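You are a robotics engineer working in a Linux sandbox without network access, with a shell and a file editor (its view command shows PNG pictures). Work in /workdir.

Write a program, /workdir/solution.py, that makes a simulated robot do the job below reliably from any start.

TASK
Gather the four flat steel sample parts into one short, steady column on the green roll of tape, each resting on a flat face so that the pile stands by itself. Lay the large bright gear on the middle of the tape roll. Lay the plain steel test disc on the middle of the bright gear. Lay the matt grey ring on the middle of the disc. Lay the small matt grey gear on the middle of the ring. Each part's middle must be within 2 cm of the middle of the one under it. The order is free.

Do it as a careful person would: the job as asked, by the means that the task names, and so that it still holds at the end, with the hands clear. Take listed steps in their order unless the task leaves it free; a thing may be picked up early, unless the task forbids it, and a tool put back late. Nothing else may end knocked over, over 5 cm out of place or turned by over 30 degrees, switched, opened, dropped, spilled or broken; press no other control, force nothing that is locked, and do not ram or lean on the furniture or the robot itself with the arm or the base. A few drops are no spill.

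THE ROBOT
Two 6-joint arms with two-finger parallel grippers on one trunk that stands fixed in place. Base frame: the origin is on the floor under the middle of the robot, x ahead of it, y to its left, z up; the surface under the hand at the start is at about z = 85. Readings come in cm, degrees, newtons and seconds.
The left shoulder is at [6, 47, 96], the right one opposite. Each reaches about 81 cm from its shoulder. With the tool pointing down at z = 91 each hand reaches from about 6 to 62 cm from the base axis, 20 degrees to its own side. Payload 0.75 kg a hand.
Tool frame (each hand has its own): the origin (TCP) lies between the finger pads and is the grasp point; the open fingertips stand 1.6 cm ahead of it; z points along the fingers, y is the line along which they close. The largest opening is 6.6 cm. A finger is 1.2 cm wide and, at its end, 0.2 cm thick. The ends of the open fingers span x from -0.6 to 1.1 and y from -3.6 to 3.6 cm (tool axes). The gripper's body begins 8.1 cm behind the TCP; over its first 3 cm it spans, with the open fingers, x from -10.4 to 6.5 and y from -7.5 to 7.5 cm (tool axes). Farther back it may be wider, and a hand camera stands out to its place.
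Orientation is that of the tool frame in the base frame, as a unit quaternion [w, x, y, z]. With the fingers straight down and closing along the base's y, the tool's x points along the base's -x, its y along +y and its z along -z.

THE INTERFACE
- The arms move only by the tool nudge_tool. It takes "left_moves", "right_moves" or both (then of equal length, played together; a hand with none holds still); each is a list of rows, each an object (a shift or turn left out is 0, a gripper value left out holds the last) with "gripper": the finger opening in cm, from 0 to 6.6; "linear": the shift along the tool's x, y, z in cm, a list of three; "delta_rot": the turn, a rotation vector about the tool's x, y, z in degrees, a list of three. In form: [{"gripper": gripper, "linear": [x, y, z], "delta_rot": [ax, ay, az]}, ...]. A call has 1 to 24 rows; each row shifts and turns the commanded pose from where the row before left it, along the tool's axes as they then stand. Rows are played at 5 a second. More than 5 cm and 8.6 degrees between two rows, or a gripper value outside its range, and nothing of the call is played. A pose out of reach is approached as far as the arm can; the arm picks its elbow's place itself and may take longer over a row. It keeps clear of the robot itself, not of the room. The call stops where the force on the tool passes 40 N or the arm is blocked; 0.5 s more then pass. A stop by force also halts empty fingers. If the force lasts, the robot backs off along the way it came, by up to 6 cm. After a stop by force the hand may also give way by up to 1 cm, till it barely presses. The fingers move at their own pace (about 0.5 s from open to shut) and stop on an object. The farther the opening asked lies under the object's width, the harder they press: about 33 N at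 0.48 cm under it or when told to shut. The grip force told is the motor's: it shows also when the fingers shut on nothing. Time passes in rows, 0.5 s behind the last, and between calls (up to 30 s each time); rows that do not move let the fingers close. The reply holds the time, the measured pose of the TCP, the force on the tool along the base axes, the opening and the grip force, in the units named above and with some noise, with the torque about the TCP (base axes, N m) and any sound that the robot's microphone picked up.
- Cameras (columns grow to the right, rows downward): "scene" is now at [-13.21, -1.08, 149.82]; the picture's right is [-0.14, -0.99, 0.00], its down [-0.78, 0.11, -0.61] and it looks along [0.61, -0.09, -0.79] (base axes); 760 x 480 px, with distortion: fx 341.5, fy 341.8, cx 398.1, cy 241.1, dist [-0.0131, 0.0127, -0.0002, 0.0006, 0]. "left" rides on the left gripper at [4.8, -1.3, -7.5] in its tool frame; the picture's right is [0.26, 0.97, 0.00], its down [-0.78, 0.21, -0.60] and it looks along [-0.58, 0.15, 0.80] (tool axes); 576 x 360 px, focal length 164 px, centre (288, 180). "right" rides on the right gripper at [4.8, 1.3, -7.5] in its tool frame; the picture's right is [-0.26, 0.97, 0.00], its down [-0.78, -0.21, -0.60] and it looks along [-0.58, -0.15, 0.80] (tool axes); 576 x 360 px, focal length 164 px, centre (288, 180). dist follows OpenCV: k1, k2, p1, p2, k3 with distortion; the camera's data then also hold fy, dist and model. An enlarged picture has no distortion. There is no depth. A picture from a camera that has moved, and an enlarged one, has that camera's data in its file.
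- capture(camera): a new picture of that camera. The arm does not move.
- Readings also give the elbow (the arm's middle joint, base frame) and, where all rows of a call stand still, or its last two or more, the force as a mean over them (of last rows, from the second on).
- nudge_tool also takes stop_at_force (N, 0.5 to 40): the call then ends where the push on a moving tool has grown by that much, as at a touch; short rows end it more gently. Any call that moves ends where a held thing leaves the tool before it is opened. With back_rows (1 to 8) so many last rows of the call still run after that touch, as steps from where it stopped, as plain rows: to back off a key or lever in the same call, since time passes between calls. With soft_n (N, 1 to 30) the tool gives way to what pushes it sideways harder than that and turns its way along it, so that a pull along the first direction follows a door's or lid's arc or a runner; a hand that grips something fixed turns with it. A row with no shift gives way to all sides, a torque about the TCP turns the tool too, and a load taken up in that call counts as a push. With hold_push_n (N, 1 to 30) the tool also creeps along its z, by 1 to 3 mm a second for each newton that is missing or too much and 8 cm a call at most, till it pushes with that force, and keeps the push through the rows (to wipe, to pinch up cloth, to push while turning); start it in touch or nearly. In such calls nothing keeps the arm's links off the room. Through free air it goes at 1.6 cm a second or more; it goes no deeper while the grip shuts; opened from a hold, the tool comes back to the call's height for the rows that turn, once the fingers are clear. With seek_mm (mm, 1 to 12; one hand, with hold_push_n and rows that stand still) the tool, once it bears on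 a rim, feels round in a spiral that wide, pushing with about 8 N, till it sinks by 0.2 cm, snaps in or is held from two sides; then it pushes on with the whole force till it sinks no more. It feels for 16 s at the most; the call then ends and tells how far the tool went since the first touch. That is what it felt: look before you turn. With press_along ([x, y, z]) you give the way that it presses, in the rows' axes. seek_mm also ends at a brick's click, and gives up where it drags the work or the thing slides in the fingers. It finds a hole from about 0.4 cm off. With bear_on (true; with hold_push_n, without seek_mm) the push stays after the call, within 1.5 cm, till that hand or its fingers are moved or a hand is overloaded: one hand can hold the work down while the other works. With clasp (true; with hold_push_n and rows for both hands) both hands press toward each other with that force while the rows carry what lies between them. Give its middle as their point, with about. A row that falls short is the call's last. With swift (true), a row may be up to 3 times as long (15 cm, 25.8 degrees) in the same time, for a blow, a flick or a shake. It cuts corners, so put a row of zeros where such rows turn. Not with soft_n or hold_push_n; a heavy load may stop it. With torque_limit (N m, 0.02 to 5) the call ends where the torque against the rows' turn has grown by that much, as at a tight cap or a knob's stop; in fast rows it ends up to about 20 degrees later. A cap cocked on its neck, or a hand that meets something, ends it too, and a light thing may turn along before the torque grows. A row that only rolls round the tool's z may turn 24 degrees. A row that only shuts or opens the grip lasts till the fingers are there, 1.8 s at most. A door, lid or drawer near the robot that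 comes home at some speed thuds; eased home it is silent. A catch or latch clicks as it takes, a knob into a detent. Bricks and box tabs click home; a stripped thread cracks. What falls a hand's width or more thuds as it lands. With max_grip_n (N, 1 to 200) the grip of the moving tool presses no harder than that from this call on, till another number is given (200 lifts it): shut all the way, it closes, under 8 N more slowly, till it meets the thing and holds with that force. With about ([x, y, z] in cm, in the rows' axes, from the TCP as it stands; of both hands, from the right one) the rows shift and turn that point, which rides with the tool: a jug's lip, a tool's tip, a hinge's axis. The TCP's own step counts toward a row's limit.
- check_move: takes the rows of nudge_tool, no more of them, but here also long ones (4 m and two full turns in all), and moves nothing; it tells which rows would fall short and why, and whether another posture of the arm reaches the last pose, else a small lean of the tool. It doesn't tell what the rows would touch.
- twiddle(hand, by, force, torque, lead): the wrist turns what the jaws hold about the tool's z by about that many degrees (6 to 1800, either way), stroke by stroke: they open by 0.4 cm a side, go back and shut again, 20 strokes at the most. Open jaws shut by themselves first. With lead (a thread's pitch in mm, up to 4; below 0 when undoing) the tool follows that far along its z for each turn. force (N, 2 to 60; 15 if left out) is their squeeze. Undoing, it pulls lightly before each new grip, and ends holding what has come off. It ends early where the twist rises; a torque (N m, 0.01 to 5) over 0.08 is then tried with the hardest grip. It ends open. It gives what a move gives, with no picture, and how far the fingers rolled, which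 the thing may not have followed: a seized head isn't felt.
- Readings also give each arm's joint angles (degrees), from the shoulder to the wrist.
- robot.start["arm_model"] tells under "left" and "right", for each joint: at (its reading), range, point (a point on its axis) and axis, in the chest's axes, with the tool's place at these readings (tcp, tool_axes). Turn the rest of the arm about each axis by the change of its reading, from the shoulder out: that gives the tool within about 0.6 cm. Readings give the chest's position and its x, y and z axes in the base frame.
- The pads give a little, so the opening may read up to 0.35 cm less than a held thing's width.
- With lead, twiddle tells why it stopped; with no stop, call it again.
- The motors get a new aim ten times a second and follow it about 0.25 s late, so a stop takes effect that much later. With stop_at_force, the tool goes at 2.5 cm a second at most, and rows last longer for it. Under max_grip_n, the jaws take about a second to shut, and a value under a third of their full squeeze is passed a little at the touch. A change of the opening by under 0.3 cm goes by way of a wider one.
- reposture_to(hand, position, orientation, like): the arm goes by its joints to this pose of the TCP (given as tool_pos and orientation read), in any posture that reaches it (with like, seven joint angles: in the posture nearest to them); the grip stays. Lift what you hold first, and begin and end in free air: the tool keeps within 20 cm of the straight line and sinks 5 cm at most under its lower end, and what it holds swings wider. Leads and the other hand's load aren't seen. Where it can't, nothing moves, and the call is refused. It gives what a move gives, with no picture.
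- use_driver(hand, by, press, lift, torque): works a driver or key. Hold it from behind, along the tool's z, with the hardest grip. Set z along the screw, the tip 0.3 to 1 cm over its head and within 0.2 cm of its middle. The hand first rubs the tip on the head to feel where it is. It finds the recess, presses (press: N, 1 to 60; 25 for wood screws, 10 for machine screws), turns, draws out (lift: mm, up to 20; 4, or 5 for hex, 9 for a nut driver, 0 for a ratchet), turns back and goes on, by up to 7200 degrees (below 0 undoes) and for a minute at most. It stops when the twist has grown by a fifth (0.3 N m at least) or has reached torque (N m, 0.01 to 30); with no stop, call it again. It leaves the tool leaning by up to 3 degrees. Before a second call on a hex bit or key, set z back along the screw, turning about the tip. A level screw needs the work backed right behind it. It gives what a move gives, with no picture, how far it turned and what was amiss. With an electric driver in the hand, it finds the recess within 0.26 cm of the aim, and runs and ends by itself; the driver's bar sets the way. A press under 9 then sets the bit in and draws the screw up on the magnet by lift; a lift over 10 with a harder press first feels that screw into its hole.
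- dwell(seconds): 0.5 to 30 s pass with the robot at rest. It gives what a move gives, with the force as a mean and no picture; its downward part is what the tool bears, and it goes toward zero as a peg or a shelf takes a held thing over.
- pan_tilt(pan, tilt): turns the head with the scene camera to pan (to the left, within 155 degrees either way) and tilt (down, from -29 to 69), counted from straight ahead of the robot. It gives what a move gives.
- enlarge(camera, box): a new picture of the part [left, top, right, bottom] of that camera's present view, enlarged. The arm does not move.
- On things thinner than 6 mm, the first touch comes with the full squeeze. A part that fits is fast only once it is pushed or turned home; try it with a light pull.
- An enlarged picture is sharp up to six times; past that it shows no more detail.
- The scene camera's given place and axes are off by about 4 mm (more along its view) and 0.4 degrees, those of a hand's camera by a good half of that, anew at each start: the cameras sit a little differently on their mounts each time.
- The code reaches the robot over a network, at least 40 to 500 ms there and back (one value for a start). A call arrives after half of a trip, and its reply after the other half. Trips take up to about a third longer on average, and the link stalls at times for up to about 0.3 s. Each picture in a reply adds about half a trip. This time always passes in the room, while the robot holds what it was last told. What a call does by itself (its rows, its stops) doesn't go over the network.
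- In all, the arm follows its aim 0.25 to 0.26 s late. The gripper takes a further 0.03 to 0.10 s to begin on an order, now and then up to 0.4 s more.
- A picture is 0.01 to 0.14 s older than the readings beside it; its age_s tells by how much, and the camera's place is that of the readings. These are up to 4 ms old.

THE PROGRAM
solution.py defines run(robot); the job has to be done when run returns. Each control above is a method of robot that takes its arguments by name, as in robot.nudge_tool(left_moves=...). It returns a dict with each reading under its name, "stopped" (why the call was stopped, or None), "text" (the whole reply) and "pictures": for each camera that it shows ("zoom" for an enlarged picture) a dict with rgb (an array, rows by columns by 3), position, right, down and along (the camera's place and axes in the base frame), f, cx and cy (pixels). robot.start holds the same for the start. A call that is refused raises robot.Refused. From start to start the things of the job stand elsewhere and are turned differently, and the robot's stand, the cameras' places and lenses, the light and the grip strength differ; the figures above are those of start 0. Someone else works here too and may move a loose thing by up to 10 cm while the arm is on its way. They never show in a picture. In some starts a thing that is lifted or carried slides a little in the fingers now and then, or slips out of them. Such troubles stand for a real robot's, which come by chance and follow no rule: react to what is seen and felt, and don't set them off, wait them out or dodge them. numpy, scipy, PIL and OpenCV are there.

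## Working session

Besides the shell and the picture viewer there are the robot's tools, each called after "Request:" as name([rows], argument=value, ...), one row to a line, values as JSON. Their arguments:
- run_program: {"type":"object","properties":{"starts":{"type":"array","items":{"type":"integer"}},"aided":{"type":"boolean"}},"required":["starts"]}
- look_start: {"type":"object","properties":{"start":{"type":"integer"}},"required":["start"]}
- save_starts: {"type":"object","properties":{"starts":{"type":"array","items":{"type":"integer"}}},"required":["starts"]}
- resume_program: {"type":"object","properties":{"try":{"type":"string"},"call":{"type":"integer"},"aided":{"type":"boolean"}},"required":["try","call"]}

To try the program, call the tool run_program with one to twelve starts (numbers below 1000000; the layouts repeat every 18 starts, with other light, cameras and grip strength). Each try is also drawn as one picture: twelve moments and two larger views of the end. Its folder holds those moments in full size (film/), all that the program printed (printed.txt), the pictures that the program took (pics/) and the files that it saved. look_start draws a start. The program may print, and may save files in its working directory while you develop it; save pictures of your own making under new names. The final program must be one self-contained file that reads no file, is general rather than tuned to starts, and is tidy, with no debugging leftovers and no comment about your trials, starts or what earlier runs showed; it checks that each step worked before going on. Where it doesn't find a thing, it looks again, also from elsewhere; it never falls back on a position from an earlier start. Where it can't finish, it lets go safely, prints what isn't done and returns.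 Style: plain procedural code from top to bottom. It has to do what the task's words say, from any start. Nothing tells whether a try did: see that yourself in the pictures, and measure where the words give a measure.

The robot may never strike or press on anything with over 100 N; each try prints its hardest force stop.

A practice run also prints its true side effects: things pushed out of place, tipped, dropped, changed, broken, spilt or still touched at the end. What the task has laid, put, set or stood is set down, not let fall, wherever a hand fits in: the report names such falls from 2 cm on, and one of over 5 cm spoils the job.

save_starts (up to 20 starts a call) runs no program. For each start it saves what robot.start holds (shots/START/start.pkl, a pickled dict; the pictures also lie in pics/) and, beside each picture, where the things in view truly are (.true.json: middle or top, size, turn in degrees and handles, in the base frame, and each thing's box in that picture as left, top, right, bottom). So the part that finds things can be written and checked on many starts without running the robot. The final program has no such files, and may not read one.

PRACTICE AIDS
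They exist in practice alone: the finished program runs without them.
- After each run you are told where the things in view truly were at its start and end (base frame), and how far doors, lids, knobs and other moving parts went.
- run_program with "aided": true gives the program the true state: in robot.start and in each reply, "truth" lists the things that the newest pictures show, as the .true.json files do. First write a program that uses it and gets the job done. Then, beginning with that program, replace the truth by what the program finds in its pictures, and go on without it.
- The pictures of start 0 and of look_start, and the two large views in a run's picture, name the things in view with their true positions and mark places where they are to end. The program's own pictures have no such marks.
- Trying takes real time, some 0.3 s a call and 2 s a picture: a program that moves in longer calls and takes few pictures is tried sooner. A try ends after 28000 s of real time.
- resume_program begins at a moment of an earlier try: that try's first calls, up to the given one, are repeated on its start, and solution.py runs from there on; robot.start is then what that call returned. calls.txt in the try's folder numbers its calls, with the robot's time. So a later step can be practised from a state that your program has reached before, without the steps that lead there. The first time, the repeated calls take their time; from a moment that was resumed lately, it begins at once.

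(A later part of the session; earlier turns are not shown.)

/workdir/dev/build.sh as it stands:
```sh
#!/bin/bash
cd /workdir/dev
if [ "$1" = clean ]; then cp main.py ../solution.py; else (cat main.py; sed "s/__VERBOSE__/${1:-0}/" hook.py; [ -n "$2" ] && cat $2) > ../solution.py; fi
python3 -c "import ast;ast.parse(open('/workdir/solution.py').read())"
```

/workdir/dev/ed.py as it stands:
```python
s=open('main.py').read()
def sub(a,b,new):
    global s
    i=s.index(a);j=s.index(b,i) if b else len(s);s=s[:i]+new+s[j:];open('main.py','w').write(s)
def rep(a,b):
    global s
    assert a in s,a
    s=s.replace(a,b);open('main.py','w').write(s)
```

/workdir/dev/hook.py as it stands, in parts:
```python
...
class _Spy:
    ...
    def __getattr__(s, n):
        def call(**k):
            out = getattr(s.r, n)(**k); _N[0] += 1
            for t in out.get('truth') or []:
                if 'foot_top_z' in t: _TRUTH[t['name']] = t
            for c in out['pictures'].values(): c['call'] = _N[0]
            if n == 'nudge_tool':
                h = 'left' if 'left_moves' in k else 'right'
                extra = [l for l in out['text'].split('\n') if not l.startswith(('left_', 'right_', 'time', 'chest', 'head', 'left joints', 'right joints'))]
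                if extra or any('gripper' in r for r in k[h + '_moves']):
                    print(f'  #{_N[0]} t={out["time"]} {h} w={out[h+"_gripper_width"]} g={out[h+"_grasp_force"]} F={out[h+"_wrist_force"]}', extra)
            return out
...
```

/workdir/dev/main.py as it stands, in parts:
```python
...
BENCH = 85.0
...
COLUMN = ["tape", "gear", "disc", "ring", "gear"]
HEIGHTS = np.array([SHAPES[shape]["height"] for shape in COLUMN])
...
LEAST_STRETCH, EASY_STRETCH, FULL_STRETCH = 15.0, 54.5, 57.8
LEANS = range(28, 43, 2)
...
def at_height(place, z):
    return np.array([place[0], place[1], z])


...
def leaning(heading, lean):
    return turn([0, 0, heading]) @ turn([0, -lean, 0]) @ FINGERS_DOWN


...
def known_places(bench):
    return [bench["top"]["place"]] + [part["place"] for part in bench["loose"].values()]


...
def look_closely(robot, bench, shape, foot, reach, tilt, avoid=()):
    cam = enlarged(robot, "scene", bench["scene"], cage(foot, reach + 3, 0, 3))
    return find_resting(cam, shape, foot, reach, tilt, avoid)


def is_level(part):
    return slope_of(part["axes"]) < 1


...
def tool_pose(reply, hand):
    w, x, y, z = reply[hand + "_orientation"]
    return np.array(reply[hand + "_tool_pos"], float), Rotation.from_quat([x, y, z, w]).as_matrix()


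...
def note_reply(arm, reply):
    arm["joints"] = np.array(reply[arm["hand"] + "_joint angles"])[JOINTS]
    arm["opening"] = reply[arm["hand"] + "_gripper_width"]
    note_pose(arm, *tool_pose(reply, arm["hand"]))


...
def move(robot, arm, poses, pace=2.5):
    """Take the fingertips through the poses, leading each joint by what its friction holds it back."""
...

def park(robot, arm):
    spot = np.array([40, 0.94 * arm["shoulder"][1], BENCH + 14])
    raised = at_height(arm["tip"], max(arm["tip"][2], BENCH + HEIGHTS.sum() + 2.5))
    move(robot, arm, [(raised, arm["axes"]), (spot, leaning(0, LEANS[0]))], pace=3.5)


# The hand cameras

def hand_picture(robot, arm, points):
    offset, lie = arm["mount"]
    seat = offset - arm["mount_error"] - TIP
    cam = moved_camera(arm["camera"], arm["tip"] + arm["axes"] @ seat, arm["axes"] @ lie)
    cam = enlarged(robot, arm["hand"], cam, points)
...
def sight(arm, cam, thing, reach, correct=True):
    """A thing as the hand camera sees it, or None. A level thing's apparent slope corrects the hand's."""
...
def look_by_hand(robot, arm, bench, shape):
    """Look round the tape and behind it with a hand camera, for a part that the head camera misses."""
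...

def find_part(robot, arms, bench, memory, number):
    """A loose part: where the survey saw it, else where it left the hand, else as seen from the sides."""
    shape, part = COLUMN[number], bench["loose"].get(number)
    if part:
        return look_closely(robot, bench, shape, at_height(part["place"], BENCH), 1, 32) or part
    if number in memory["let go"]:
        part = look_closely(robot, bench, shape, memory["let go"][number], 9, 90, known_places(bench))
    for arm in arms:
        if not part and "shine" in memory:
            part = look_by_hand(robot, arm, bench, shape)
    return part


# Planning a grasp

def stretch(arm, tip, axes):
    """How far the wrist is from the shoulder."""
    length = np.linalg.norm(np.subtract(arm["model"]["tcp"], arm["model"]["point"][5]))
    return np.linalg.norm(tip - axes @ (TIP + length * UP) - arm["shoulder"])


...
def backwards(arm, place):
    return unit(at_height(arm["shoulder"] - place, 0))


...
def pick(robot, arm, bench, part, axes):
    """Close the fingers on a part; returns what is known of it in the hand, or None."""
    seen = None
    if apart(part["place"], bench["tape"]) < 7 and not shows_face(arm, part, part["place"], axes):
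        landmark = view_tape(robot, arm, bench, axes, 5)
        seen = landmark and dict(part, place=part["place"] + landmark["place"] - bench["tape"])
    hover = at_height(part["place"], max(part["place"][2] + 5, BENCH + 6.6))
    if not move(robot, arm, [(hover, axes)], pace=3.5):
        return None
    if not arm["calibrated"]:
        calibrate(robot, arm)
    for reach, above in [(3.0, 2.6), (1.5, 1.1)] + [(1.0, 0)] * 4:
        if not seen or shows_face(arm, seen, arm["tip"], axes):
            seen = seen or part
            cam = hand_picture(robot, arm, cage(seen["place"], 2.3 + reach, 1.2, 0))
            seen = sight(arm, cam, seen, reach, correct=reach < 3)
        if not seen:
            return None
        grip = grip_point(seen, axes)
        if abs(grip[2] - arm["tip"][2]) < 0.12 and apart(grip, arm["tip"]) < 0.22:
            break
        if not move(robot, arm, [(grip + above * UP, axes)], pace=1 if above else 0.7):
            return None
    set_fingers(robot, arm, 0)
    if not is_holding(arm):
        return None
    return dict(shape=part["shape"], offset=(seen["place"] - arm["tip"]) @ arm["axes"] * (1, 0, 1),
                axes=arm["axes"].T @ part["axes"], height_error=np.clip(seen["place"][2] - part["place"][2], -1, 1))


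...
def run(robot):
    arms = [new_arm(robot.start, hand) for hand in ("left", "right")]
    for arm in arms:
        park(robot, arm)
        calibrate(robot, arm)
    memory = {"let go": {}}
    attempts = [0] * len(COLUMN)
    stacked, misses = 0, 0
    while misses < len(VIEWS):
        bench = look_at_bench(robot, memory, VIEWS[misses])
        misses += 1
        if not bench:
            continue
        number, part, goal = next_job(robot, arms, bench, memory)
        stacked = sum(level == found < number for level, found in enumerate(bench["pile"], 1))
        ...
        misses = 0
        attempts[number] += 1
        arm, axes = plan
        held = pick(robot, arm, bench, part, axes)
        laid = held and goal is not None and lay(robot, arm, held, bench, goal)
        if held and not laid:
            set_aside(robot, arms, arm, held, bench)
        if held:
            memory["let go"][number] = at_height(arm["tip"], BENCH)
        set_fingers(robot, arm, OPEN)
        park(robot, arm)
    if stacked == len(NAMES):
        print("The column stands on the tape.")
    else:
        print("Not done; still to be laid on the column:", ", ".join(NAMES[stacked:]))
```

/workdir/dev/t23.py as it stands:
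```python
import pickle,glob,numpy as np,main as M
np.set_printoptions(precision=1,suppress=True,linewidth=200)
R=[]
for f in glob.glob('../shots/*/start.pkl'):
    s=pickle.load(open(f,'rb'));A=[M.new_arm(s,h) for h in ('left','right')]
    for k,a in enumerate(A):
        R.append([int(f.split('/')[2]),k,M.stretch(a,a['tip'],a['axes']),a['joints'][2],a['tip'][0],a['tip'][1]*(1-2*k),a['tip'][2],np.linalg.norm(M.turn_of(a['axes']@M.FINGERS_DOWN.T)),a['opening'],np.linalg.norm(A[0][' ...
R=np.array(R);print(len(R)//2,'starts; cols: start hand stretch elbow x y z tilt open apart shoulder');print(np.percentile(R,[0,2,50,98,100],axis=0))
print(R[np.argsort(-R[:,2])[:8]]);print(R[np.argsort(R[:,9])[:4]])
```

```bash
cd /workdir/runs; grep -v '^\. ' 023_start64/printed.txt | cut -c1-260 | head -90
```

```text
  #1 move left True to [40.   44.16 99.  ] err [ 0.14 -0.05 -0.19] rot [-0.4 -0.1  0. ] elbow 125 w=6.58
calibrate left True [-0.14  0.03  0.15]
  #3 move right True to [ 40.  -44.2  99. ] err [ 0.22 -0.34 -0.45] rot [0.4 0.6 0.1] elbow 124 w=6.59
calibrate right True [-0.28  0.04  0.26]
BENCH #10 tape [45.24 -0.25 86.9 ] pile () m=1.82 top [0. 0. 0.] edge 25.5 [(1, [42.7, -8.1], 0.78, 103), (4, [42.5, 10.0], 0.75, 63), (3, [33.7, 27.5], 0.84), (2, [30.4, -12.3], 0.91)] 
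      TRUE it[45.0, -1.0, 85.9]/0 bg[42.5, -8.8, 85.5]/0 td[30.4, -12.9, 85.2]/0 mr[33.7, 26.5, 85.6]/0 mg[42.3, 9.2, 85.5]/0
  #11 fit gear s=0.80 q=0.64 at [42.74 -8.12 86.  ] d=[ 0.02 -0.    0.  ] tilt=[-0.  0.] 
  #11 fit gear s=0.80 q=0.76 at [42.42 -8.08 86.36] d=[-0.3   0.04  0.  ] tilt=[-0.79 -0.19] 
PLAN gear ('right', 'swing', 0, 'lean', 28, 'room', 3.06)
  #12 move right True to [42.74 -8.12 91.6 ] err [-0.04 -0.06  0.43] rot [ 0.3 -0.4  0. ] elbow 91 w=6.59
  #13 fit gear s=0.64 q=0.72 at [42.6  -8.73 85.82] d=[-0.14 -0.61 -0.18] tilt=[-2.15  2.28] 
  #14 move right True to [42.6  -8.73 87.67] err [-0.29  0.25  0.11] rot [ 0.2 -0.   0.3] elbow 96 w=6.59
  #15 fit gear s=0.68 q=0.76 at [42.4  -8.56 85.81] d=[-0.2   0.17 -0.01] tilt=[-2.13  2.46] 
  #16 move right True to [42.33 -8.48 86.15] err [-0.09 -0.02 -0.03] rot [ 0.3  0.1 -0. ] elbow 97 w=6.59
  #17 fit gear s=0.69 q=0.78 at [42.32 -8.46 85.83] d=[-0.01  0.02  0.03] tilt=[ 0.11 -0.11] 
  #18 move right True to [42.32 -8.46 85.08] err [-0.11  0.04 -0.06] rot [0.1 0.2 0.1] elbow 97 w=6.59
  #19 fit gear s=0.68 q=0.79 at [42.34 -8.46 85.84] d=[0.02 0.   0.01] tilt=[-0.09 -0.  ] 
  #20 t=28.3 right w=3.95 g=33.1 F=[1.1, 0.9, -0.1] []
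PICK (array([-0.41, -0.  , -0.66]), -0.16)
DROP on rim gear 3.5 -27
  #21 move right True to [44.24 -1.44 89.46] err [-0.17  0.16  0.22] rot [ 0.2 -0.1  0.3] elbow 73 w=3.95
  #22 fit gear s=0.68 q=0.73 at [44.04 -1.21 90.5 ] d=[-0.07  0.03  0.04] tilt=[-0.1  -0.19] 
  #22 fit tape s=0.80 q=0.84 at [44.87 -0.64 86.68] d=[-0.37 -0.39 -0.06] tilt=[-0.12 -0.16] it[45.0, -1.0, 85.9]/0 bg[44.2, -1.5, 90.2]/0 td[30.4, -12.9, 85.2]/0 mr[33.7, 26.5, 85.6]/0 mg[42.3, 9.2, 85.5]/0
  #23 move right True to [47.94 -2.3  89.7 ] err [-0.19  0.24 -0.09] rot [ 0.1 -0.   0.3] elbow 67 w=3.95
  #24 move right True to [47.94 -2.3  87.38] err [-0.16  0.09 -0.  ] rot [-0.  -0.   0.1] elbow 69 w=3.95
  #25 t=38.2 right w=6.55 g=0.0 F=[-4.5, -4.8, -2.8] []
  #26 t=39.4 right w=6.55 g=0.1 F=[-3.1, -4.6, -2.8] []
  #27 move right True to [ 40.  -44.2  99. ] err [0.26 0.33 0.38] rot [ 0.6 -0.4  0.2] elbow 125 w=6.55
BENCH #33 tape [45.24 -0.25 86.9 ] pile () m=1.82 top [0. 0. 0.] edge 25.5 [(4, [42.5, 10.0], 0.76, 63), (3, [33.7, 27.5], 0.85), (2, [30.4, -12.3], 0.91)] 
      TRUE it[45.0, -1.0, 85.9]/0 bg[49.6, -3.1, 86.9]/90 td[30.4, -12.9, 85.2]/0 mr[33.7, 26.5, 85.6]/0 mg[42.3, 9.2, 85.5]/0
  #34 fit gear s=0.14 q=0.19 at [50.43 -1.94 86.  ] d=[2.63 0.25 0.  ] tilt=[ 0. -0.] 
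  #34 fit gear s=0.62 q=0.31 at [54.25  4.12 86.89] d=[ 6.45  6.32 -0.  ] tilt=[ -8.44 -55.62] 
SEARCH close 9 None
  #35 move left True to [41.34  4.44 98.38] err [-0.38 -0.31 -0.42] rot [ 0.4  0.3 -0.4] elbow 77 w=6.58
  #36 fit tape s=0.87 q=0.79 at [44.83 -0.92 86.68] d=[-0.4  -0.67 -0.22] tilt=[0.16 0.33] it[45.0, -1.0, 85.9]/0 bg[49.6, -3.1, 86.9]/90 td[30.4, -12.9, 85.2]/0 mr[33.7, 26.5, 85.6]/0 mg[42.3, 9.2, 85.5]/0
  #38 fit gear s=0.20 q=0.28 at [50.13 -2.77 86.  ] d=[ 1.89 -2.52  0.  ] tilt=[0. 0.] 
  #38 fit gear s=0.37 q=0.49 at [49.39 -2.17 86.89] d=[ 1.15 -1.92 -0.  ] tilt=[-48.99  29.68] 
  #39 move left True to [40.   44.16 99.  ] err [-0.    0.2   0.31] rot [-0.2 -0.3 -0.1] elbow 124 w=6.58
SEARCH hand None
  #40 move right True to [41.32 -4.93 98.38] err [ 0.27  0.32 -0.13] rot [-0.   0.   0.2] elbow 77 w=6.55
  #41 fit tape s=0.80 q=0.81 at [44.84 -0.59 86.68] d=[-0.4  -0.34 -0.22] tilt=[-0.18 -0.06] it[45.0, -1.0, 85.9]/0 bg[49.6, -3.1, 86.9]/90 td[30.4, -12.9, 85.2]/0 mr[33.7, 26.5, 85.6]/0 mg[42.3, 9.2, 85.5]/0
  #43 fit gear s=0.15 q=0.25 at [48.75 -1.99 86.  ] d=[ 0.51 -1.74  0.  ] tilt=[ 0. -0.] 
  #43 fit gear s=0.47 q=0.57 at [49.48 -1.99 86.89] d=[ 1.25 -1.73 -0.  ] tilt=[-50.12  27.77] 
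  #44 move right True to [ 40.  -44.2  99. ] err [ 0.04  0.11 -0.09] rot [ 0.4  0.3 -0.3] elbow 126 w=6.55
SEARCH hand ([49.4, -2.1, 87.0], 90, 1.04)
PLAN gear ('left', 'swing', 20, 'lean', 40, 'room', 0.86)
  #45 move left True to [49.36 -2.05 92.05] err [0.07 0.11 0.09] rot [-0.3 -0.1 -0.2] elbow 63 w=6.58
  #46 fit gear s=0.58 q=0.59 at [49.14 -2.54 86.64] d=[-0.22 -0.49 -0.41] tilt=[-48.85  29.94] 
  #47 move left True to [49.55 -2.79 88.56] err [-0.12 -0.11  0.2 ] rot [-0.1  0.1 -0.2] elbow 62 w=6.58
  #48 fit gear s=0.45 q=0.52 at [49.15 -2.54 86.66] d=[ 0.   -0.    0.03] tilt=[-48.6   30.34] 
  #49 move left True to [49.55 -2.8  87.09] err [-0.38 -0.18  0.  ] rot [-0.   0.2 -0.5] elbow 64 w=6.58
  #50 fit gear s=0.31 q=0.34 at [49.24 -2.54 86.58] d=[ 0.09 -0.   -0.09] tilt=[-49.04  29.63] 
PICK None
  #51 t=118.4 left w=6.58 g=0.1 F=[-2.6, 2.7, -0.9] []
  #52 move left True to [40.   44.16 99.  ] err [ 0.02 -0.16 -0.1 ] rot [-0.1  0.1 -0.2] elbow 124 w=6.58
BENCH #58 tape [45.24 -0.25 86.9 ] pile () m=1.82 top [0. 0. 0.] edge 25.5 [(4, [42.5, 10.0], 0.76, 62), (3, [33.7, 27.5], 0.85), (2, [30.4, -12.3], 0.91)] 
      TRUE it[45.0, -1.0, 85.9]/0 bg[49.6, -3.1, 86.9]/90 td[30.4, -12.9, 85.2]/0 mr[33.7, 26.5, 85.6]/0 mg[42.3, 9.2, 85.5]/0
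  #59 fit gear s=0.14 q=0.22 at [50.8  -2.16 86.  ] d=[3.   0.04 0.  ] tilt=[-0. -0.] 
  #59 fit gear s=0.62 q=0.33 at [53.69  4.12 86.89] d=[ 5.88  6.32 -0.  ] tilt=[ -8.76 -55.69] 
SEARCH close 9 None
  #60 move left True to [41.34  4.44 98.38] err [ 0.21  0.12 -0.31] rot [0.6 0.3 0.2] elbow 77 w=6.58
  #61 fit tape s=0.89 q=0.80 at [44.86 -0.86 86.69] d=[-0.37 -0.61 -0.21] tilt=[-0.02 -0.02] it[45.0, -1.0, 85.9]/0 bg[49.6, -3.1, 86.9]/90 td[30.4, -12.9, 85.2]/0 mr[33.7, 26.5, 85.6]/0 mg[42.3, 9.2, 85.5]/0
  #63 fit gear s=0.18 q=0.30 at [50.14 -2.9  86.  ] d=[ 1.91 -2.65 -0.  ] tilt=[0. 0.] 
  #63 fit gear s=0.36 q=0.45 at [49.41 -2.19 86.89] d=[ 1.18 -1.93 -0.  ] tilt=[-49.49  28.85] 
  #64 move left True to [40.   44.16 99.  ] err [ 0.09 -0.11  0.  ] rot [-0.4 -0.2 -0.2] elbow 124 w=6.58
SEARCH hand None
  #65 move right True to [41.32 -4.93 98.38] err [-0.03 -0.08  0.17] rot [ 0.1  0.  -0. ] elbow 78 w=6.55
  #66 fit tape s=0.83 q=0.82 at [44.81 -0.61 86.69] d=[-0.43 -0.36 -0.21] tilt=[-0.   -0.05] it[45.0, -1.0, 85.9]/0 bg[49.6, -3.1, 86.9]/90 td[30.4, -12.9, 85.2]/0 mr[33.7, 26.5, 85.6]/0 mg[42.3, 9.2, 85.5]/0
  #68 fit gear s=0.15 q=0.24 at [48.71 -2.   86.  ] d=[ 0.48 -1.74  0.  ] tilt=[-0. -0.] 
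  #68 fit gear s=0.46 q=0.56 at [50.35 -2.48 86.89] d=[ 2.11 -2.22 -0.  ] tilt=[ 50.2  -27.61] 
  #69 move right True to [ 40.  -44.2  99. ] err [-0.25 -0.17  0.05] rot [ 0.5  0.  -0.2] elbow 127 w=6.55
SEARCH hand ([50.2, -2.5, 87.1], 90, 1.02)
PLAN gear ('left', 'swing', 20, 'lean', 38, 'room', 0.91)
  #70 move left True to [50.22 -2.55 92.05] err [ 0.16 -0.06  0.34] rot [-0.1 -0.1 -0.1] elbow 54 w=6.58
  #71 fit gear s=0.56 q=0.61 at [49.99 -3.13 86.59] d=[-0.22 -0.59 -0.46] tilt=[ 48.73 -30.12] 
  #72 move left True to [49.53 -2.85 88.53] err [-0.01 -0.03  0.5 ] rot [-0.4 -0.  -0.3] elbow 59 w=6.58
  #73 fit gear s=0.55 q=0.57 at [49.99 -3.07 86.62] d=[-0.01  0.07  0.02] tilt=[ 48.67 -30.24] 
  #74 move left True to [49.52 -2.78 87.05] err [-0.23  0.05  0.14] rot [-0.2  0.1 -0.1] elbow 61 w=6.58
  #75 fit gear s=0.33 q=0.40 at [50.02 -3.12 86.53] d=[ 0.03 -0.05 -0.09] tilt=[ 48.79 -30.03] 
PICK None
  #76 t=193.8 left w=6.58 g=0.2 F=[7.0, -10.9, 0.2] []
  #77 move left True to [40.   44.16 99.  ] err [ 0.31 -0.3   0.45] rot [-0.5 -0.6 -0.2] elbow 124 w=6.58
BENCH #83 tape [45.24 -0.25 86.9 ] pile () m=1.83 top [0. 0. 0.] edge 25.5 [(4, [42.5, 10.0], 0.75, 62), (3, [33.7, 27.5], 0.85), (2, [30.4, -12.3], 0.91)] 
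      TRUE it[45.0, -1.0, 85.9]/0 bg[49.6, -3.1, 86.9]/90 td[30.4, -12.9, 85.2]/0 mr[33.7, 26.5, 85.6]/0 mg[42.3, 9.2, 85.5]/0
  #84 fit gear s=0.14 q=0.20 at [50.42 -1.94 86.  ] d=[ 2.62  0.25 -0.  ] tilt=[ 0. -0.] 
  #84 fit gear s=0.63 q=0.31 at [54.26  4.12 86.89] d=[ 6.46  6.32 -0.  ] tilt=[ -8.82 -55.68] 
SEARCH close 9 None
  #85 move left True to [41.34  4.44 98.38] err [-0.28 -0.19 -0.65] rot [ 0.7  0.6 -0.2] elbow 77 w=6.58
  #86 fit tape s=0.89 q=0.78 at [44.87 -0.86 86.71] d=[-0.37 -0.61 -0.19] tilt=[-0.02  0.05] it[45.0, -1.0, 85.9]/0 bg[49.6, -3.1, 86.9]/90 td[30.4, -12.9, 85.2]/0 mr[33.7, 26.5, 85.6]/0 mg[42.3, 9.2, 85.5]/0
  #88 fit gear s=0.20 q=0.25 at [50.13 -2.79 86.  ] d=[ 1.89 -2.54  0.  ] tilt=[ 0. -0.] 
```

```bash
cd /workdir/dev; cp main.py main_v5a.py; cat > e6.py <<'EOF'
from ed import *
sub('def park(robot, arm):', '# The hand cameras', '''def park(robot, arm):
    """Take the hand up and out to its own side. An arm that is nearly straight is drawn in first."""
    spot = np.array([40, 0.94 * arm["shoulder"][1], BENCH + 14])
    for _ in range(5):
        inward = max(stretch(arm, arm["tip"], arm["axes"]) - FULL_STRETCH, 0) * 2 * backwards(arm, arm["tip"])
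        raised = at_height(arm["tip"] + inward, max(arm["tip"][2], BENCH + HEIGHTS.sum() + 2.5))
        if move(robot, arm, [(raised, arm["axes"]), (spot, leaning(0, LEANS[0]))], pace=3.5):
            return True
    return False


''')
EOF
python3 e6.py; cat > parkonly.py <<'EOF'

def look_at_bench(robot, memory, view):
    return None
EOF
./build.sh 0 parkonly.py; python3 t23.py
```

```text
78 starts; cols: start hand stretch elbow x y z tilt open apart shoulder
[[  0.    0.   43.6  15.8  25.4   0.8 100.1   0.4   6.6  18.6  96. ]
 [  1.1   0.   46.7  35.4  25.7   2.5 100.2   0.4   6.6  21.6  96. ]
 [119.5   0.5  51.6  74.3  31.8  12.9 103.3   0.7   6.6  28.9  96. ]
 [156.9   1.   59.2  90.4  36.8  38.5 110.5   0.9   6.6  84.2  96. ]
 [158.    1.   60.5  99.1  44.3  74.7 113.3   2.2   6.6  84.9  96. ]]
[[ 60.    0.   60.5  15.8  34.5   1.2 100.2   0.9   6.6  25.4  96. ]
 [110.    0.   59.5  32.8  34.5   2.5 100.2   0.8   6.6  26.6  96. ]
 [128.    0.   59.4  34.4  34.5   2.6 100.2   0.8   6.6  29.4  96. ]
 [146.    0.   59.3  34.6  28.2   1.6 104.4   0.8   6.6  30.4  96. ]
 [141.    0.   58.3  42.5  34.4   4.  100.3   0.8   6.6  31.2  96. ]
 [132.    0.   58.3  42.9  34.4   4.  100.1   0.9   6.6  31.4  96. ]
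 [ 15.    0.   58.2  43.7  28.    4.1 106.    0.7   6.6  22.6  96. ]
 [  6.    0.   58.   44.8  28.2   0.8 100.2   0.9   6.6  36.9  96. ]]
[[135.    1.   52.3  71.8  26.2  10.8 105.4   0.7   6.6  18.6  96. ]
 [135.    0.   55.3  59.3  27.2   7.8 106.3   0.8   6.6  18.6  96. ]
 [  1.    0.   51.9  73.4  26.2  10.7 104.5   0.8   6.6  21.6  96. ]
 [  1.    1.   52.1  72.7  26.1  10.9 105.2   0.7   6.6  21.6  96. ]]
```

Request:
run_program(starts=[60,110,128,146], aided=true)

```text
start 60: the program ran to its end; ended at 11 s after 5 calls; force stops 1, the hardest at 40 N; side effects: none; picture: runs/027_start60/film.png
truly, at the start (base frame, cm): bright gear middle [40.6, -31.4, 85.5], turned -102.0 degrees; insulating tape middle [45.0, -6.0, 85.9], turned -90.0 degrees; test disc middle [35.2, -21.6, 85.2], turned -68.0 degrees; matt ring middle [46.1, 1.8, 85.6], turned 63.0 degrees; matt gear middle [34.6, -1.8, 85.5], turned 148.0 degrees; finished parts tray middle [56.3, 11.0, 86.1], turned -90.0 degrees; nut middle [55.0, -16.0, 85.4], turned -90.0 degrees; test disc tray middle [58.5, -41.0, 85.9], turned -90.0 degrees
truly, at the end (base frame, cm): bright gear middle [40.6, -31.4, 85.5], turned -102.0 degrees; insulating tape middle [45.0, -6.0, 85.9], turned -90.0 degrees; test disc middle [35.2, -21.6, 85.2], turned -68.0 degrees; matt ring middle [46.1, 1.8, 85.6], turned 63.0 degrees; matt gear middle [34.6, -1.8, 85.5], turned 148.0 degrees; raw parts tray middle [56.5, 40.0, 86.1], turned -90.0 degrees; test disc tray middle [58.5, -41.0, 85.9], turned -90.0 degrees; nail brush middle [55.0, 62.0, 86.7], turned -10.0 degrees; reject tray middle [58.0, -65.0, 86.5], turned -90.0 degrees; nut middle [55.0, -16.0, 85.4], turned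 -90.0 degrees; stop button middle [78.4, -41.5, 92.5], slid to -0.0 (shut 0.0, open 0.4); zero count button middle [78.4, -48.5, 92.5], slid to -0.0 (shut 0.0, open 0.4); finished parts tray middle [56.3, 11.0, 86.1], turned -90.0 degrees; start button middle [78.4, -34.5, 92.5], slid to -0.0 (shut 0.0, open 0.4); cell lamp switch middle [78.2, -55.5, 92.7], turned to 90.0 degrees (shut 0.0, open 90.0); rubber stamp middle [58.0, -80.0, 88.9], turned -82.0 degrees
truly, parts that move: stop button slides from 0 (shut) to 4 (open) mm: -0 at the start, -0 to -0 on the way, -0 at the end; zero count button slides from 0 (shut) to 4 (open) mm: -0 at the start, -0 to -0 on the way, -0 at the end; start button slides from 0 (shut) to 4 (open) mm: -0 at the start, -0 to -0 on the way, -0 at the end; cell lamp switch turns from 0 (shut) to 90 (open) degrees: 90 at the start, 90 to 90 on the way, 90 at the end
                                                                                                                                                                                                                                                                                                                                                                                                                                                                                                                                                                                                                                                                                                                                                                                                                                                                                                                                                                                                                                                                                                                                                                                                                                                                                                                                                                                                                                                                                                                                          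                                                                                                                                                                                                                                                                                                                                                                                                                                                                                                                                                                                                                                                                                                                                                                                                                                                                                                                                                                                                                                                        .

start 110: the program ran to its end; ended at 8 s after 4 calls; force stops 0; side effects: none; picture: runs/027_start110/film.png
truly, at the start (base frame, cm): bright gear middle [27.3, -27.6, 85.5], turned -174.0 degrees; insulating tape middle [45.0, -6.0, 85.9], turned -90.0 degrees; test disc middle [42.2, -21.1, 85.2], turned 172.0 degrees; matt ring middle [36.9, 18.2, 85.6], turned 61.0 degrees; matt gear middle [33.5, -13.7, 85.5], turned 171.0 degrees; finished parts tray middle [56.3, 11.0, 86.1], turned -90.0 degrees; nut middle [55.0, -16.0, 85.4], turned -90.0 degrees; test disc tray middle [58.5, -41.0, 85.9], turned -90.0 degrees
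truly, at the end (base frame, cm): bright gear middle [27.3, -27.6, 85.5], turned -174.0 degrees; insulating tape middle [45.0, -6.0, 85.9], turned -90.0 degrees; test disc middle [42.2, -21.1, 85.2], turned 172.0 degrees; matt ring middle [36.9, 18.2, 85.6], turned 61.0 degrees; matt gear middle [33.5, -13.7, 85.5], turned 171.0 degrees; raw parts tray middle [56.5, 40.0, 86.1], turned -90.0 degrees; test disc tray middle [58.5, -41.0, 85.9], turned -90.0 degrees; nail brush middle [55.0, 62.0, 86.7], turned -10.0 degrees; reject tray middle [58.0, -65.0, 86.5], turned -90.0 degrees; nut middle [55.0, -16.0, 85.4], turned -90.0 degrees; stop button middle [78.3, -41.5, 92.5], slid to -0.0 (shut 0.0, open 0.4); zero count button middle [78.3, -48.5, 92.5], slid to -0.0 (shut 0.0, open 0.4); finished parts tray middle [56.3, 11.0, 86.1], turned -90.0 degrees; start button middle [78.3, -34.5, 92.5], slid to -0.0 (shut 0.0, open 0.4); cell lamp switch middle [78.2, -55.5, 92.7], turned to 90.0 degrees (shut 0.0, open 90.0); rubber stamp middle [58.0, -80.0, 88.9], turned -82.0 degrees
truly, parts that move: pressure knob turns from 0 (shut) to 320 (open) degrees: 240 at the start, 240 to 240 on the way, 240 at the end; stop button slides from 0 (shut) to 4 (open) mm: -0 at the start, -0 to -0 on the way, -0 at the end; zero count button slides from 0 (shut) to 4 (open) mm: -0 at the start, -0 to -0 on the way, -0 at the end; start button slides from 0 (shut) to 4 (open) mm: -0 at the start, -0 to -0 on the way, -0 at the end; cell lamp switch turns from 0 (shut) to 90 (open) degrees: 90 at the start, 90 to 90 on the way, 90 at the end
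                                                                                                                                                                                                                                                                                                                                                                                                                                                                                                                                                                                                                                                                                                                                                                                                                                                                                                                                                                                                                                                                                                                                                                                                                                                                                                                                                                                                                                                                                                                                                                                                                                                                                                                                                                                                                                                                                                                                                                                                                                                                                                                                                                                                                                                                                                                                                                                                                                                                                                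                                                                                                  .

start 128: the program ran to its end; ended at 9 s after 4 calls; force stops 0; side effects: none; picture: runs/027_start128/film.png
truly, at the start (base frame, cm): bright gear middle [27.3, -27.6, 85.5], turned -174.0 degrees; insulating tape middle [45.0, -6.0, 85.9], turned -90.0 degrees; test disc middle [42.2, -21.1, 85.2], turned 172.0 degrees; matt ring middle [36.9, 18.2, 85.6], turned 61.0 degrees; matt gear middle [33.5, -13.7, 85.5], turned 171.0 degrees; finished parts tray middle [56.3, 11.0, 86.1], turned -90.0 degrees; nut middle [55.0, -16.0, 85.4], turned -90.0 degrees; test disc tray middle [58.5, -41.0, 85.9], turned -90.0 degrees; start button middle [78.4, -34.5, 92.5], slid to -0.0 (shut 0.0, open 0.4)
truly, at the end (base frame, cm): bright gear middle [27.3, -27.6, 85.5], turned -174.0 degrees; insulating tape middle [45.0, -6.0, 85.9], turned -90.0 degrees; test disc middle [42.2, -21.1, 85.2], turned 172.0 degrees; matt ring middle [36.9, 18.2, 85.6], turned 61.0 degrees; matt gear middle [33.5, -13.7, 85.5], turned 171.0 degrees; raw parts tray middle [56.5, 40.0, 86.1], turned -90.0 degrees; test disc tray middle [58.5, -41.0, 85.9], turned -90.0 degrees; nail brush middle [55.0, 62.0, 86.7], turned -10.0 degrees; reject tray middle [58.0, -65.0, 86.5], turned -90.0 degrees; nut middle [55.0, -16.0, 85.4], turned -90.0 degrees; stop button middle [78.4, -41.5, 92.5], slid to -0.0 (shut 0.0, open 0.4); zero count button middle [78.4, -48.5, 92.5], slid to -0.0 (shut 0.0, open 0.4); finished parts tray middle [56.3, 11.0, 86.1], turned -90.0 degrees; start button middle [78.4, -34.5, 92.5], slid to -0.0 (shut 0.0, open 0.4); cell lamp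 switch middle [78.2, -55.5, 92.7], turned to 90.0 degrees (shut 0.0, open 90.0); rubber stamp middle [58.0, -80.0, 88.9], turned -82.0 degrees
truly, parts that move: start button slides from 0 (shut) to 4 (open) mm: -0 at the start, -0 to -0 on the way, -0 at the end; stop button slides from 0 (shut) to 4 (open) mm: -0 at the start, -0 to -0 on the way, -0 at the end; zero count button slides from 0 (shut) to 4 (open) mm: -0 at the start, -0 to -0 on the way, -0 at the end; cell lamp switch turns from 0 (shut) to 90 (open) degrees: 90 at the start, 90 to 90 on the way, 90 at the end
                                                                                                                                                                                                                                                                                                                                                                                                                                                                                                                                                                                                                                                                                                                                                                                                                                                                                                                                                                                                                                                                                                                                                                                                                                                                                                                                                                                                                                                                                                                                                                                                                                                                                                                                                                                                                                                                                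                                                                                                                                                                                                                                                                                                                                                                                                                                                                                                                                                                                                                                                                                                                  .

start 146: the program ran to its end; ended at 10 s after 4 calls; force stops 0; side effects: none; picture: runs/027_start146/film.png
truly, at the start (base frame, cm): bright gear middle [27.3, -27.6, 85.5], turned -174.0 degrees; insulating tape middle [45.0, -6.0, 85.9], turned -90.0 degrees; test disc middle [42.2, -21.1, 85.2], turned 172.0 degrees; matt ring middle [36.9, 18.2, 85.6], turned 61.0 degrees; matt gear middle [33.5, -13.7, 85.5], turned 171.0 degrees; nut middle [55.0, -16.0, 85.4], turned -90.0 degrees; test disc tray middle [58.5, -41.0, 85.9], turned -90.0 degrees; finished parts tray middle [56.3, 11.0, 86.1], turned -90.0 degrees; start button middle [78.4, -34.5, 92.5], slid to -0.0 (shut 0.0, open 0.4)
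truly, at the end (base frame, cm): bright gear middle [27.3, -27.6, 85.5], turned -174.0 degrees; insulating tape middle [45.0, -6.0, 85.9], turned -90.0 degrees; test disc middle [42.2, -21.1, 85.2], turned 172.0 degrees; matt ring middle [36.9, 18.2, 85.6], turned 61.0 degrees; matt gear middle [33.5, -13.7, 85.5], turned 171.0 degrees; raw parts tray middle [56.5, 40.0, 86.1], turned -90.0 degrees; test disc tray middle [58.5, -41.0, 85.9], turned -90.0 degrees; nail brush middle [55.0, 62.0, 86.7], turned -10.0 degrees; reject tray middle [58.0, -65.0, 86.5], turned -90.0 degrees; nut middle [55.0, -16.0, 85.4], turned -90.0 degrees; stop button middle [78.4, -41.5, 92.5], slid to -0.0 (shut 0.0, open 0.4); zero count button middle [78.4, -48.5, 92.5], slid to -0.0 (shut 0.0, open 0.4); start button middle [78.4, -34.5, 92.5], slid to -0.0 (shut 0.0, open 0.4); finished parts tray middle [56.3, 11.0, 86.1], turned -90.0 degrees; cell lamp switch middle [78.2, -55.5, 92.7], turned to 90.0 degrees (shut 0.0, open 90.0); rubber stamp middle [58.0, -80.0, 88.9], turned -82.0 degrees
truly, parts that move: start button slides from 0 (shut) to 4 (open) mm: -0 at the start, -0 to -0 on the way, -0 at the end; stop button slides from 0 (shut) to 4 (open) mm: -0 at the start, -0 to -0 on the way, -0 at the end; zero count button slides from 0 (shut) to 4 (open) mm: -0 at the start, -0 to -0 on the way, -0 at the end; cell lamp switch turns from 0 (shut) to 90 (open) degrees: 90 at the start, 90 to 90 on the way, 90 at the end
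                                                                                                                                                                                                                                                                                                                                                                                                                                                                                                                                                                                                                                                                                                                                                                                                                                                                                                                                                                                                                                                                                                                                                                                                                                                                                                                                                                                                                                                                                                                                                                                                                                                                                                                                                                                                                                                                                                                                                                                                                                                                                                                                                                                                                                                                                                                                                                                                                                                                                                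                                                                                                  .
```

```bash
cd /workdir/runs; for s in 60 110 128 146; do echo == $s; grep -v '^\. ' 027_start$s/printed.txt | cut -c1-420; done; ls -d 02[4-6]* 2>/dev/null
```

```text
== 60
  #1 t=1.4 left w=6.61 g=0.0 F=[-14.6, 24.0, -10.8] ['left hand out of reach, approached as far as the arm can: row 1 (row 1: the arm is stretched; short by 1.0 cm and 1.0 degrees)', 'stops so far: 1, the hardest at 40 N', 'stopped in row 2 (left hand): the force on the tool passed its limit at 40 N (the readings are from after the stop); the commanded pose is now the measured one']
  #1 move left False to [40.   44.18 99.  ] err [ -5.75 -42.6    1.08] rot [ 2.1 29.3  0.4] elbow 17 w=6.61
  #2 t=6.5 left w=6.61 g=0.1 F=[1.0, -0.1, 4.1] ['stops so far: 1, the hardest at 40 N']
  #2 move left True to [40.   44.18 99.  ] err [-0.03  0.07 -0.09] rot [-1.3 -0.5  0. ] elbow 125 w=6.61
calibrate left True [0.16 0.27 0.29]
  #4 t=10.8 right w=6.61 g=0.0 F=[0.7, 2.0, -3.9] ['stops so far: 1, the hardest at 40 N']
  #4 move right True to [ 40.   -44.18  99.  ] err [ 0.04  0.03 -0.53] rot [0.3 0.7 0.2] elbow 125 w=6.61
calibrate right True [-0.06  0.01  0.33]
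Not done; still to be laid on the column: bright gear, test disc, matt ring, matt gear
== 110
  #1 move left True to [40.   44.18 99.  ] err [ 0.15 -0.14  0.35] rot [-0.6 -0.1 -0.4] elbow 124 w=6.61
calibrate left True [0.07 0.43 0.21]
  #3 move right True to [ 40.   -44.18  99.  ] err [-0.09  0.02 -0.16] rot [ 0.4 -0.1 -0. ] elbow 125 w=6.62
calibrate right True [ 0.33 -0.1   0.24]
Not done; still to be laid on the column: bright gear, test disc, matt ring, matt gear
== 128
  #1 move left True to [40.   44.17 99.  ] err [0.17 0.03 0.24] rot [-0.5 -0.1  0.1] elbow 124 w=6.6
calibrate left True [-0.11 -0.02 -0.61]
  #3 move right True to [ 40.   -44.19  99.  ] err [-0.02  0.06  0.14] rot [ 0.3 -0.2 -0.2] elbow 124 w=6.6
calibrate right True [-0.15  0.01  0.5 ]
Not done; still to be laid on the column: bright gear, test disc, matt ring, matt gear
== 146
  #1 move left True to [40.  44.2 99. ] err [-0.04  0.1   0.22] rot [-0.6 -0.1 -0. ] elbow 124 w=6.6
calibrate left True [ 0.24 -0.12 -0.43]
  #3 move right True to [ 40.   -44.16  99.  ] err [ 0.33 -0.19 -0.03] rot [ 0.5 -0.2 -0. ] elbow 124 w=6.63
calibrate right True [0.23 0.1  0.1 ]
Not done; still to be laid on the column: bright gear, test disc, matt ring, matt gear
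```

```bash
cd /workdir/dev; cat > e7.py <<'EOF'
from ed import *
sub('def park(robot, arm):', '# The hand cameras', '''def bend_elbow(robot, arm):
    """Draw a nearly straight arm in by its joints, since rows would whip its elbow round."""
    tcp, axes = arm["aim"]
    tcp = tcp + 5 * backwards(arm, tcp)
    x, y, z, w = Rotation.from_matrix(axes).as_quat().tolist()
    try:
        reply = robot.reposture_to(hand=arm["hand"], position=tcp.tolist(), orientation=[w, x, y, z],
                                   like=np.insert(arm["joints"], 2, 0).tolist())
    except robot.Refused:
        return
    note_reply(arm, reply)
    arm["aim"] = tool_pose(reply, arm["hand"]) if reply["stopped"] else (tcp, axes)


def park(robot, arm):
    """Take the hand up and out to its own side; True once it is there."""
    if stretch(arm, arm["tip"], arm["axes"]) > FULL_STRETCH + 1:
        bend_elbow(robot, arm)
    spot = np.array([40, 0.94 * arm["shoulder"][1], BENCH + 14])
    for _ in range(4):
        raised = at_height(arm["tip"], max(arm["tip"][2], BENCH + HEIGHTS.sum() + 2.5))
        if move(robot, arm, [(raised, arm["axes"]), (spot, leaning(0, LEANS[0]))], pace=3.5):
            return True
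    return False


''')
EOF
python3 e7.py; sed -i "s/if n == 'nudge_tool':/if n == 'reposture_to': print('REPOSTURE', k, out['text'])\n            if n == 'nudge_tool':/" hook.py; ./build.sh 0 parkonly.py
```

```text
(no output)
```

Request:
run_program(starts=[60,110], aided=true)

```text
start 60: the program ran to its end; ended at 11 s after 5 calls; force stops 0; side effects: none; picture: runs/028_start60/film.png
truly, at the start (base frame, cm): bright gear middle [40.6, -31.4, 85.5], turned -102.0 degrees; insulating tape middle [45.0, -6.0, 85.9], turned -90.0 degrees; test disc middle [35.2, -21.6, 85.2], turned -68.0 degrees; matt ring middle [46.1, 1.8, 85.6], turned 63.0 degrees; matt gear middle [34.6, -1.8, 85.5], turned 148.0 degrees; finished parts tray middle [56.3, 11.0, 86.1], turned -90.0 degrees; nut middle [55.0, -16.0, 85.4], turned -90.0 degrees; test disc tray middle [58.5, -41.0, 85.9], turned -90.0 degrees
truly, at the end (base frame, cm): bright gear middle [40.6, -31.4, 85.5], turned -102.0 degrees; insulating tape middle [45.0, -6.0, 85.9], turned -90.0 degrees; test disc middle [35.2, -21.6, 85.2], turned -68.0 degrees; matt ring middle [46.1, 1.8, 85.6], turned 63.0 degrees; matt gear middle [34.6, -1.8, 85.5], turned 148.0 degrees; raw parts tray middle [56.5, 40.0, 86.1], turned -90.0 degrees; test disc tray middle [58.5, -41.0, 85.9], turned -90.0 degrees; nail brush middle [55.0, 62.0, 86.7], turned -10.0 degrees; reject tray middle [58.0, -65.0, 86.5], turned -90.0 degrees; nut middle [55.0, -16.0, 85.4], turned -90.0 degrees; stop button middle [78.4, -41.5, 92.5], slid to -0.0 (shut 0.0, open 0.4); zero count button middle [78.4, -48.5, 92.5], slid to -0.0 (shut 0.0, open 0.4); finished parts tray middle [56.3, 11.0,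 86.1], turned -90.0 degrees; start button middle [78.4, -34.5, 92.5], slid to -0.0 (shut 0.0, open 0.4); cell lamp switch middle [78.2, -55.5, 92.7], turned to 90.0 degrees (shut 0.0, open 90.0); rubber stamp middle [58.0, -80.0, 88.9], turned -82.0 degrees
truly, parts that move: stop button slides from 0 (shut) to 4 (open) mm: -0 at the start, -0 to -0 on the way, -0 at the end; zero count button slides from 0 (shut) to 4 (open) mm: -0 at the start, -0 to -0 on the way, -0 at the end; start button slides from 0 (shut) to 4 (open) mm: -0 at the start, -0 to -0 on the way, -0 at the end; cell lamp switch turns from 0 (shut) to 90 (open) degrees: 90 at the start, 90 to 90 on the way, 90 at the end
                                                                                                                                                                                                                                                                                                                                                                                                                                                                                                                                                                                                                                                                                                                                                                                                                                                                                                                                                                                                                                                                                                                                                                                                                                                                                                                                                                                                                                                                                                                                                                                                                                                                                                                                                             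                                                                                                                                                                                                                                                                                                                                                                                                                                                                                                                                                                                                                                                                                                                                                                                                                                     .

start 110: the program ran to its end; ended at 9 s after 5 calls; force stops 0; side effects: none; picture: runs/028_start110/film.png
truly, at the start (base frame, cm): bright gear middle [27.3, -27.6, 85.5], turned -174.0 degrees; insulating tape middle [45.0, -6.0, 85.9], turned -90.0 degrees; test disc middle [42.2, -21.1, 85.2], turned 172.0 degrees; matt ring middle [36.9, 18.2, 85.6], turned 61.0 degrees; matt gear middle [33.5, -13.7, 85.5], turned 171.0 degrees; finished parts tray middle [56.3, 11.0, 86.1], turned -90.0 degrees; nut middle [55.0, -16.0, 85.4], turned -90.0 degrees; test disc tray middle [58.5, -41.0, 85.9], turned -90.0 degrees
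truly, at the end (base frame, cm): bright gear middle [27.3, -27.6, 85.5], turned -174.0 degrees; insulating tape middle [45.0, -6.0, 85.9], turned -90.0 degrees; test disc middle [42.2, -21.1, 85.2], turned 172.0 degrees; matt ring middle [36.9, 18.2, 85.6], turned 61.0 degrees; matt gear middle [33.5, -13.7, 85.5], turned 171.0 degrees; raw parts tray middle [56.5, 40.0, 86.1], turned -90.0 degrees; test disc tray middle [58.5, -41.0, 85.9], turned -90.0 degrees; nail brush middle [55.0, 62.0, 86.7], turned -10.0 degrees; reject tray middle [58.0, -65.0, 86.5], turned -90.0 degrees; nut middle [55.0, -16.0, 85.4], turned -90.0 degrees; stop button middle [78.3, -41.5, 92.5], slid to -0.0 (shut 0.0, open 0.4); zero count button middle [78.3, -48.5, 92.5], slid to -0.0 (shut 0.0, open 0.4); finished parts tray middle [56.3, 11.0, 86.1], turned -90.0 degrees; start button middle [78.3, -34.5, 92.5], slid to -0.0 (shut 0.0, open 0.4); cell lamp switch middle [78.2, -55.5, 92.7], turned to 90.0 degrees (shut 0.0, open 90.0); rubber stamp middle [58.0, -80.0, 88.9], turned -82.0 degrees
truly, parts that move: pressure knob turns from 0 (shut) to 320 (open) degrees: 240 at the start, 240 to 240 on the way, 240 at the end; stop button slides from 0 (shut) to 4 (open) mm: -0 at the start, -0 to -0 on the way, -0 at the end; zero count button slides from 0 (shut) to 4 (open) mm: -0 at the start, -0 to -0 on the way, -0 at the end; start button slides from 0 (shut) to 4 (open) mm: -0 at the start, -0 to -0 on the way, -0 at the end; cell lamp switch turns from 0 (shut) to 90 (open) degrees: 90 at the start, 90 to 90 on the way, 90 at the end
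                                                                                                                                                                                                                                                                                                                                                                                                                                                                                                                                                                                                                                                                                                                                                                                                                                                                                                                                                                                                                                                                                                                                                                                                                                                                                                                                                                                                                                                                                                                                                                                                                                                                                                                                                                                                                                                                                                                                                                                                                                                                                                                                                                                                                                                                                                                                                                                                                                                                                                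                                                                                                  .
```

```bash
cd /workdir/runs; for s in 60 110; do echo == $s; grep -v '^\. ' $(ls -d *_start$s | tail -1)/printed.txt | cut -c1-420; done
```

```text
== 60
REPOSTURE {'hand': 'left', 'position': [32.64499217682173, 5.3615238136579375, 101.84], 'orientation': [0.0, 0.0, 1.0, 0.0], 'like': [57.395435292391355, 51.25351084153144, 0.0, 15.836651519670975, -0.006664779036531065, 113.85879122230135, 57.345759093045324]} time: 1.7
left_tool_pos: [32.7, 5.16, 99.53]
left_orientation: [-0.015, -0.001, 1.0, 0.024]
left_wrist_force: [14.4, -22.5, 5.0]
left_wrist_torque: [0.22, 0.07, 0.0]
left_gripper_width: 6.61
left_grasp_force: 0.0
left_joint angles: [57.5, 31.6, 0.0, 56.5, 0.0, 95.2, 57.5]
left_elbow: [17.2, 29.5, 118.21]
right_tool_pos: [28.49, -21.05, 111.99]
right_orientation: [-0.003, -0.001, 1.0, -0.004]
right_wrist_force: [1.8, 2.0, 2.1]
right_wrist_torque: [-0.14, 0.02, -0.04]
right_gripper_width: 6.61
right_grasp_force: 0.0
right_joint angles: [49.1, -1.6, 0.0, 80.5, 0.0, 101.7, 49.0]
right_elbow: [9.56, -43.08, 126.31]
chest position: [-0.0, -0.0, 96.0]
chest axes: [[1.0, 0.0, 0.0], [0.0, 1.0, 0.0], [0.0, 0.0, 1.0]]
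head pan, tilt: [-3.1, 56.7]
  #2 move left True to [40.   44.18 99.  ] err [ 0.1  -0.09 -0.45] rot [-0.1  0.1 -0.1] elbow 125 w=6.61
calibrate left True [0.15 0.27 0.28]
  #4 move right True to [ 40.   -44.18  99.  ] err [ 0.03  0.06 -0.57] rot [0.2 0.9 0.1] elbow 124 w=6.61
calibrate right True [-0.06  0.01  0.32]
Not done; still to be laid on the column: bright gear, test disc, matt ring, matt gear
== 110
REPOSTURE {'hand': 'left', 'position': [32.580897102023954, 6.616413923013342, 101.81], 'orientation': [0.0, 0.0, 1.0, 0.0], 'like': [56.63273112121658, 42.40862334811982, 0.0, 32.79178195045252, 0.051211295194357784, 105.64445453695633, 56.49660428327977]} time: 1.4
left_tool_pos: [32.69, 6.44, 99.64]
left_orientation: [-0.013, 0.001, 1.0, 0.018]
left_wrist_force: [15.7, -21.9, 6.7]
left_wrist_torque: [0.3, 0.31, -0.02]
left_gripper_width: 6.61
left_grasp_force: 0.0
left_joint angles: [56.6, 28.3, 0.0, 61.8, 0.1, 92.6, 56.4]
left_elbow: [16.83, 30.67, 119.64]
right_tool_pos: [34.88, -23.1, 109.04]
right_orientation: [-0.003, 0.0, 1.0, -0.003]
right_wrist_force: [-3.7, -2.8, -2.9]
right_wrist_torque: [0.1, 0.01, -0.02]
right_gripper_width: 6.62
right_grasp_force: 0.0
right_joint angles: [39.6, 3.7, 0.0, 79.7, 0.0, 97.2, 39.5]
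right_elbow: [12.1, -41.96, 125.52]
chest position: [-0.01, 0.0, 95.99]
chest axes: [[1.0, 0.0, 0.0], [0.0, 1.0, 0.0], [0.0, 0.0, 1.0]]
head pan, tilt: [5.0, 56.9]
  #2 move left True to [40.   44.18 99.  ] err [ 0.15 -0.19 -0.5 ] rot [-0.2  0.3 -0.2] elbow 124 w=6.61
calibrate left True [0.07 0.43 0.21]
  #4 move right True to [ 40.   -44.18  99.  ] err [-0.06  0.09 -0.1 ] rot [ 0.3 -0.1  0.3] elbow 125 w=6.62
calibrate right True [ 0.33 -0.1   0.24]
Not done; still to be laid on the column: bright gear, test disc, matt ring, matt gear
```

```bash
cd /workdir/dev; sed -i "/if n == 'reposture_to': print/d" hook.py; cat > e8.py <<'EOF'
from ed import *
sub('def find_part(', '# Planning a grasp', '''def find_part(robot, arms, bench, memory, number):
    """A loose part: where the survey saw it, else where it left the hand, else as seen from the sides."""
    shape, part = COLUMN[number], bench["loose"].get(number)
    if part:
        return look_closely(robot, bench, shape, at_height(part["place"], BENCH), 1, 32) or part
    # After each pick that came to nothing another camera gets the first look.
    for arm in np.roll([None] + arms, -memory["empty picks"]):
        if arm and "shine" in memory:
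            part = look_by_hand(robot, arm, bench, shape)
        elif number in memory["let go"]:
            part = look_closely(robot, bench, shape, memory["let go"][number], 9, 90, known_places(bench))
        if part:
            return part
    return None


''')
rep('''            seen = sight(arm, cam, seen, reach, correct=reach < 3)
''', '''            hidden = not above and not is_level(part)
            seen = sight(arm, cam, seen, reach, correct=reach < 3) or (seen if hidden else None)
''')
rep('''    memory = {"let go": {}}
''', '''    memory = {"let go": {}, "empty picks": 0}
''')
rep('''            memory["let go"][number] = at_height(arm["tip"], BENCH)
''', '''            memory["let go"][number] = at_height(arm["tip"], BENCH)
        memory["empty picks"] = 0 if held else memory["empty picks"] + 1
''')
EOF
python3 e8.py; ./build.sh 0 far.py
```

```text
(no output)
```

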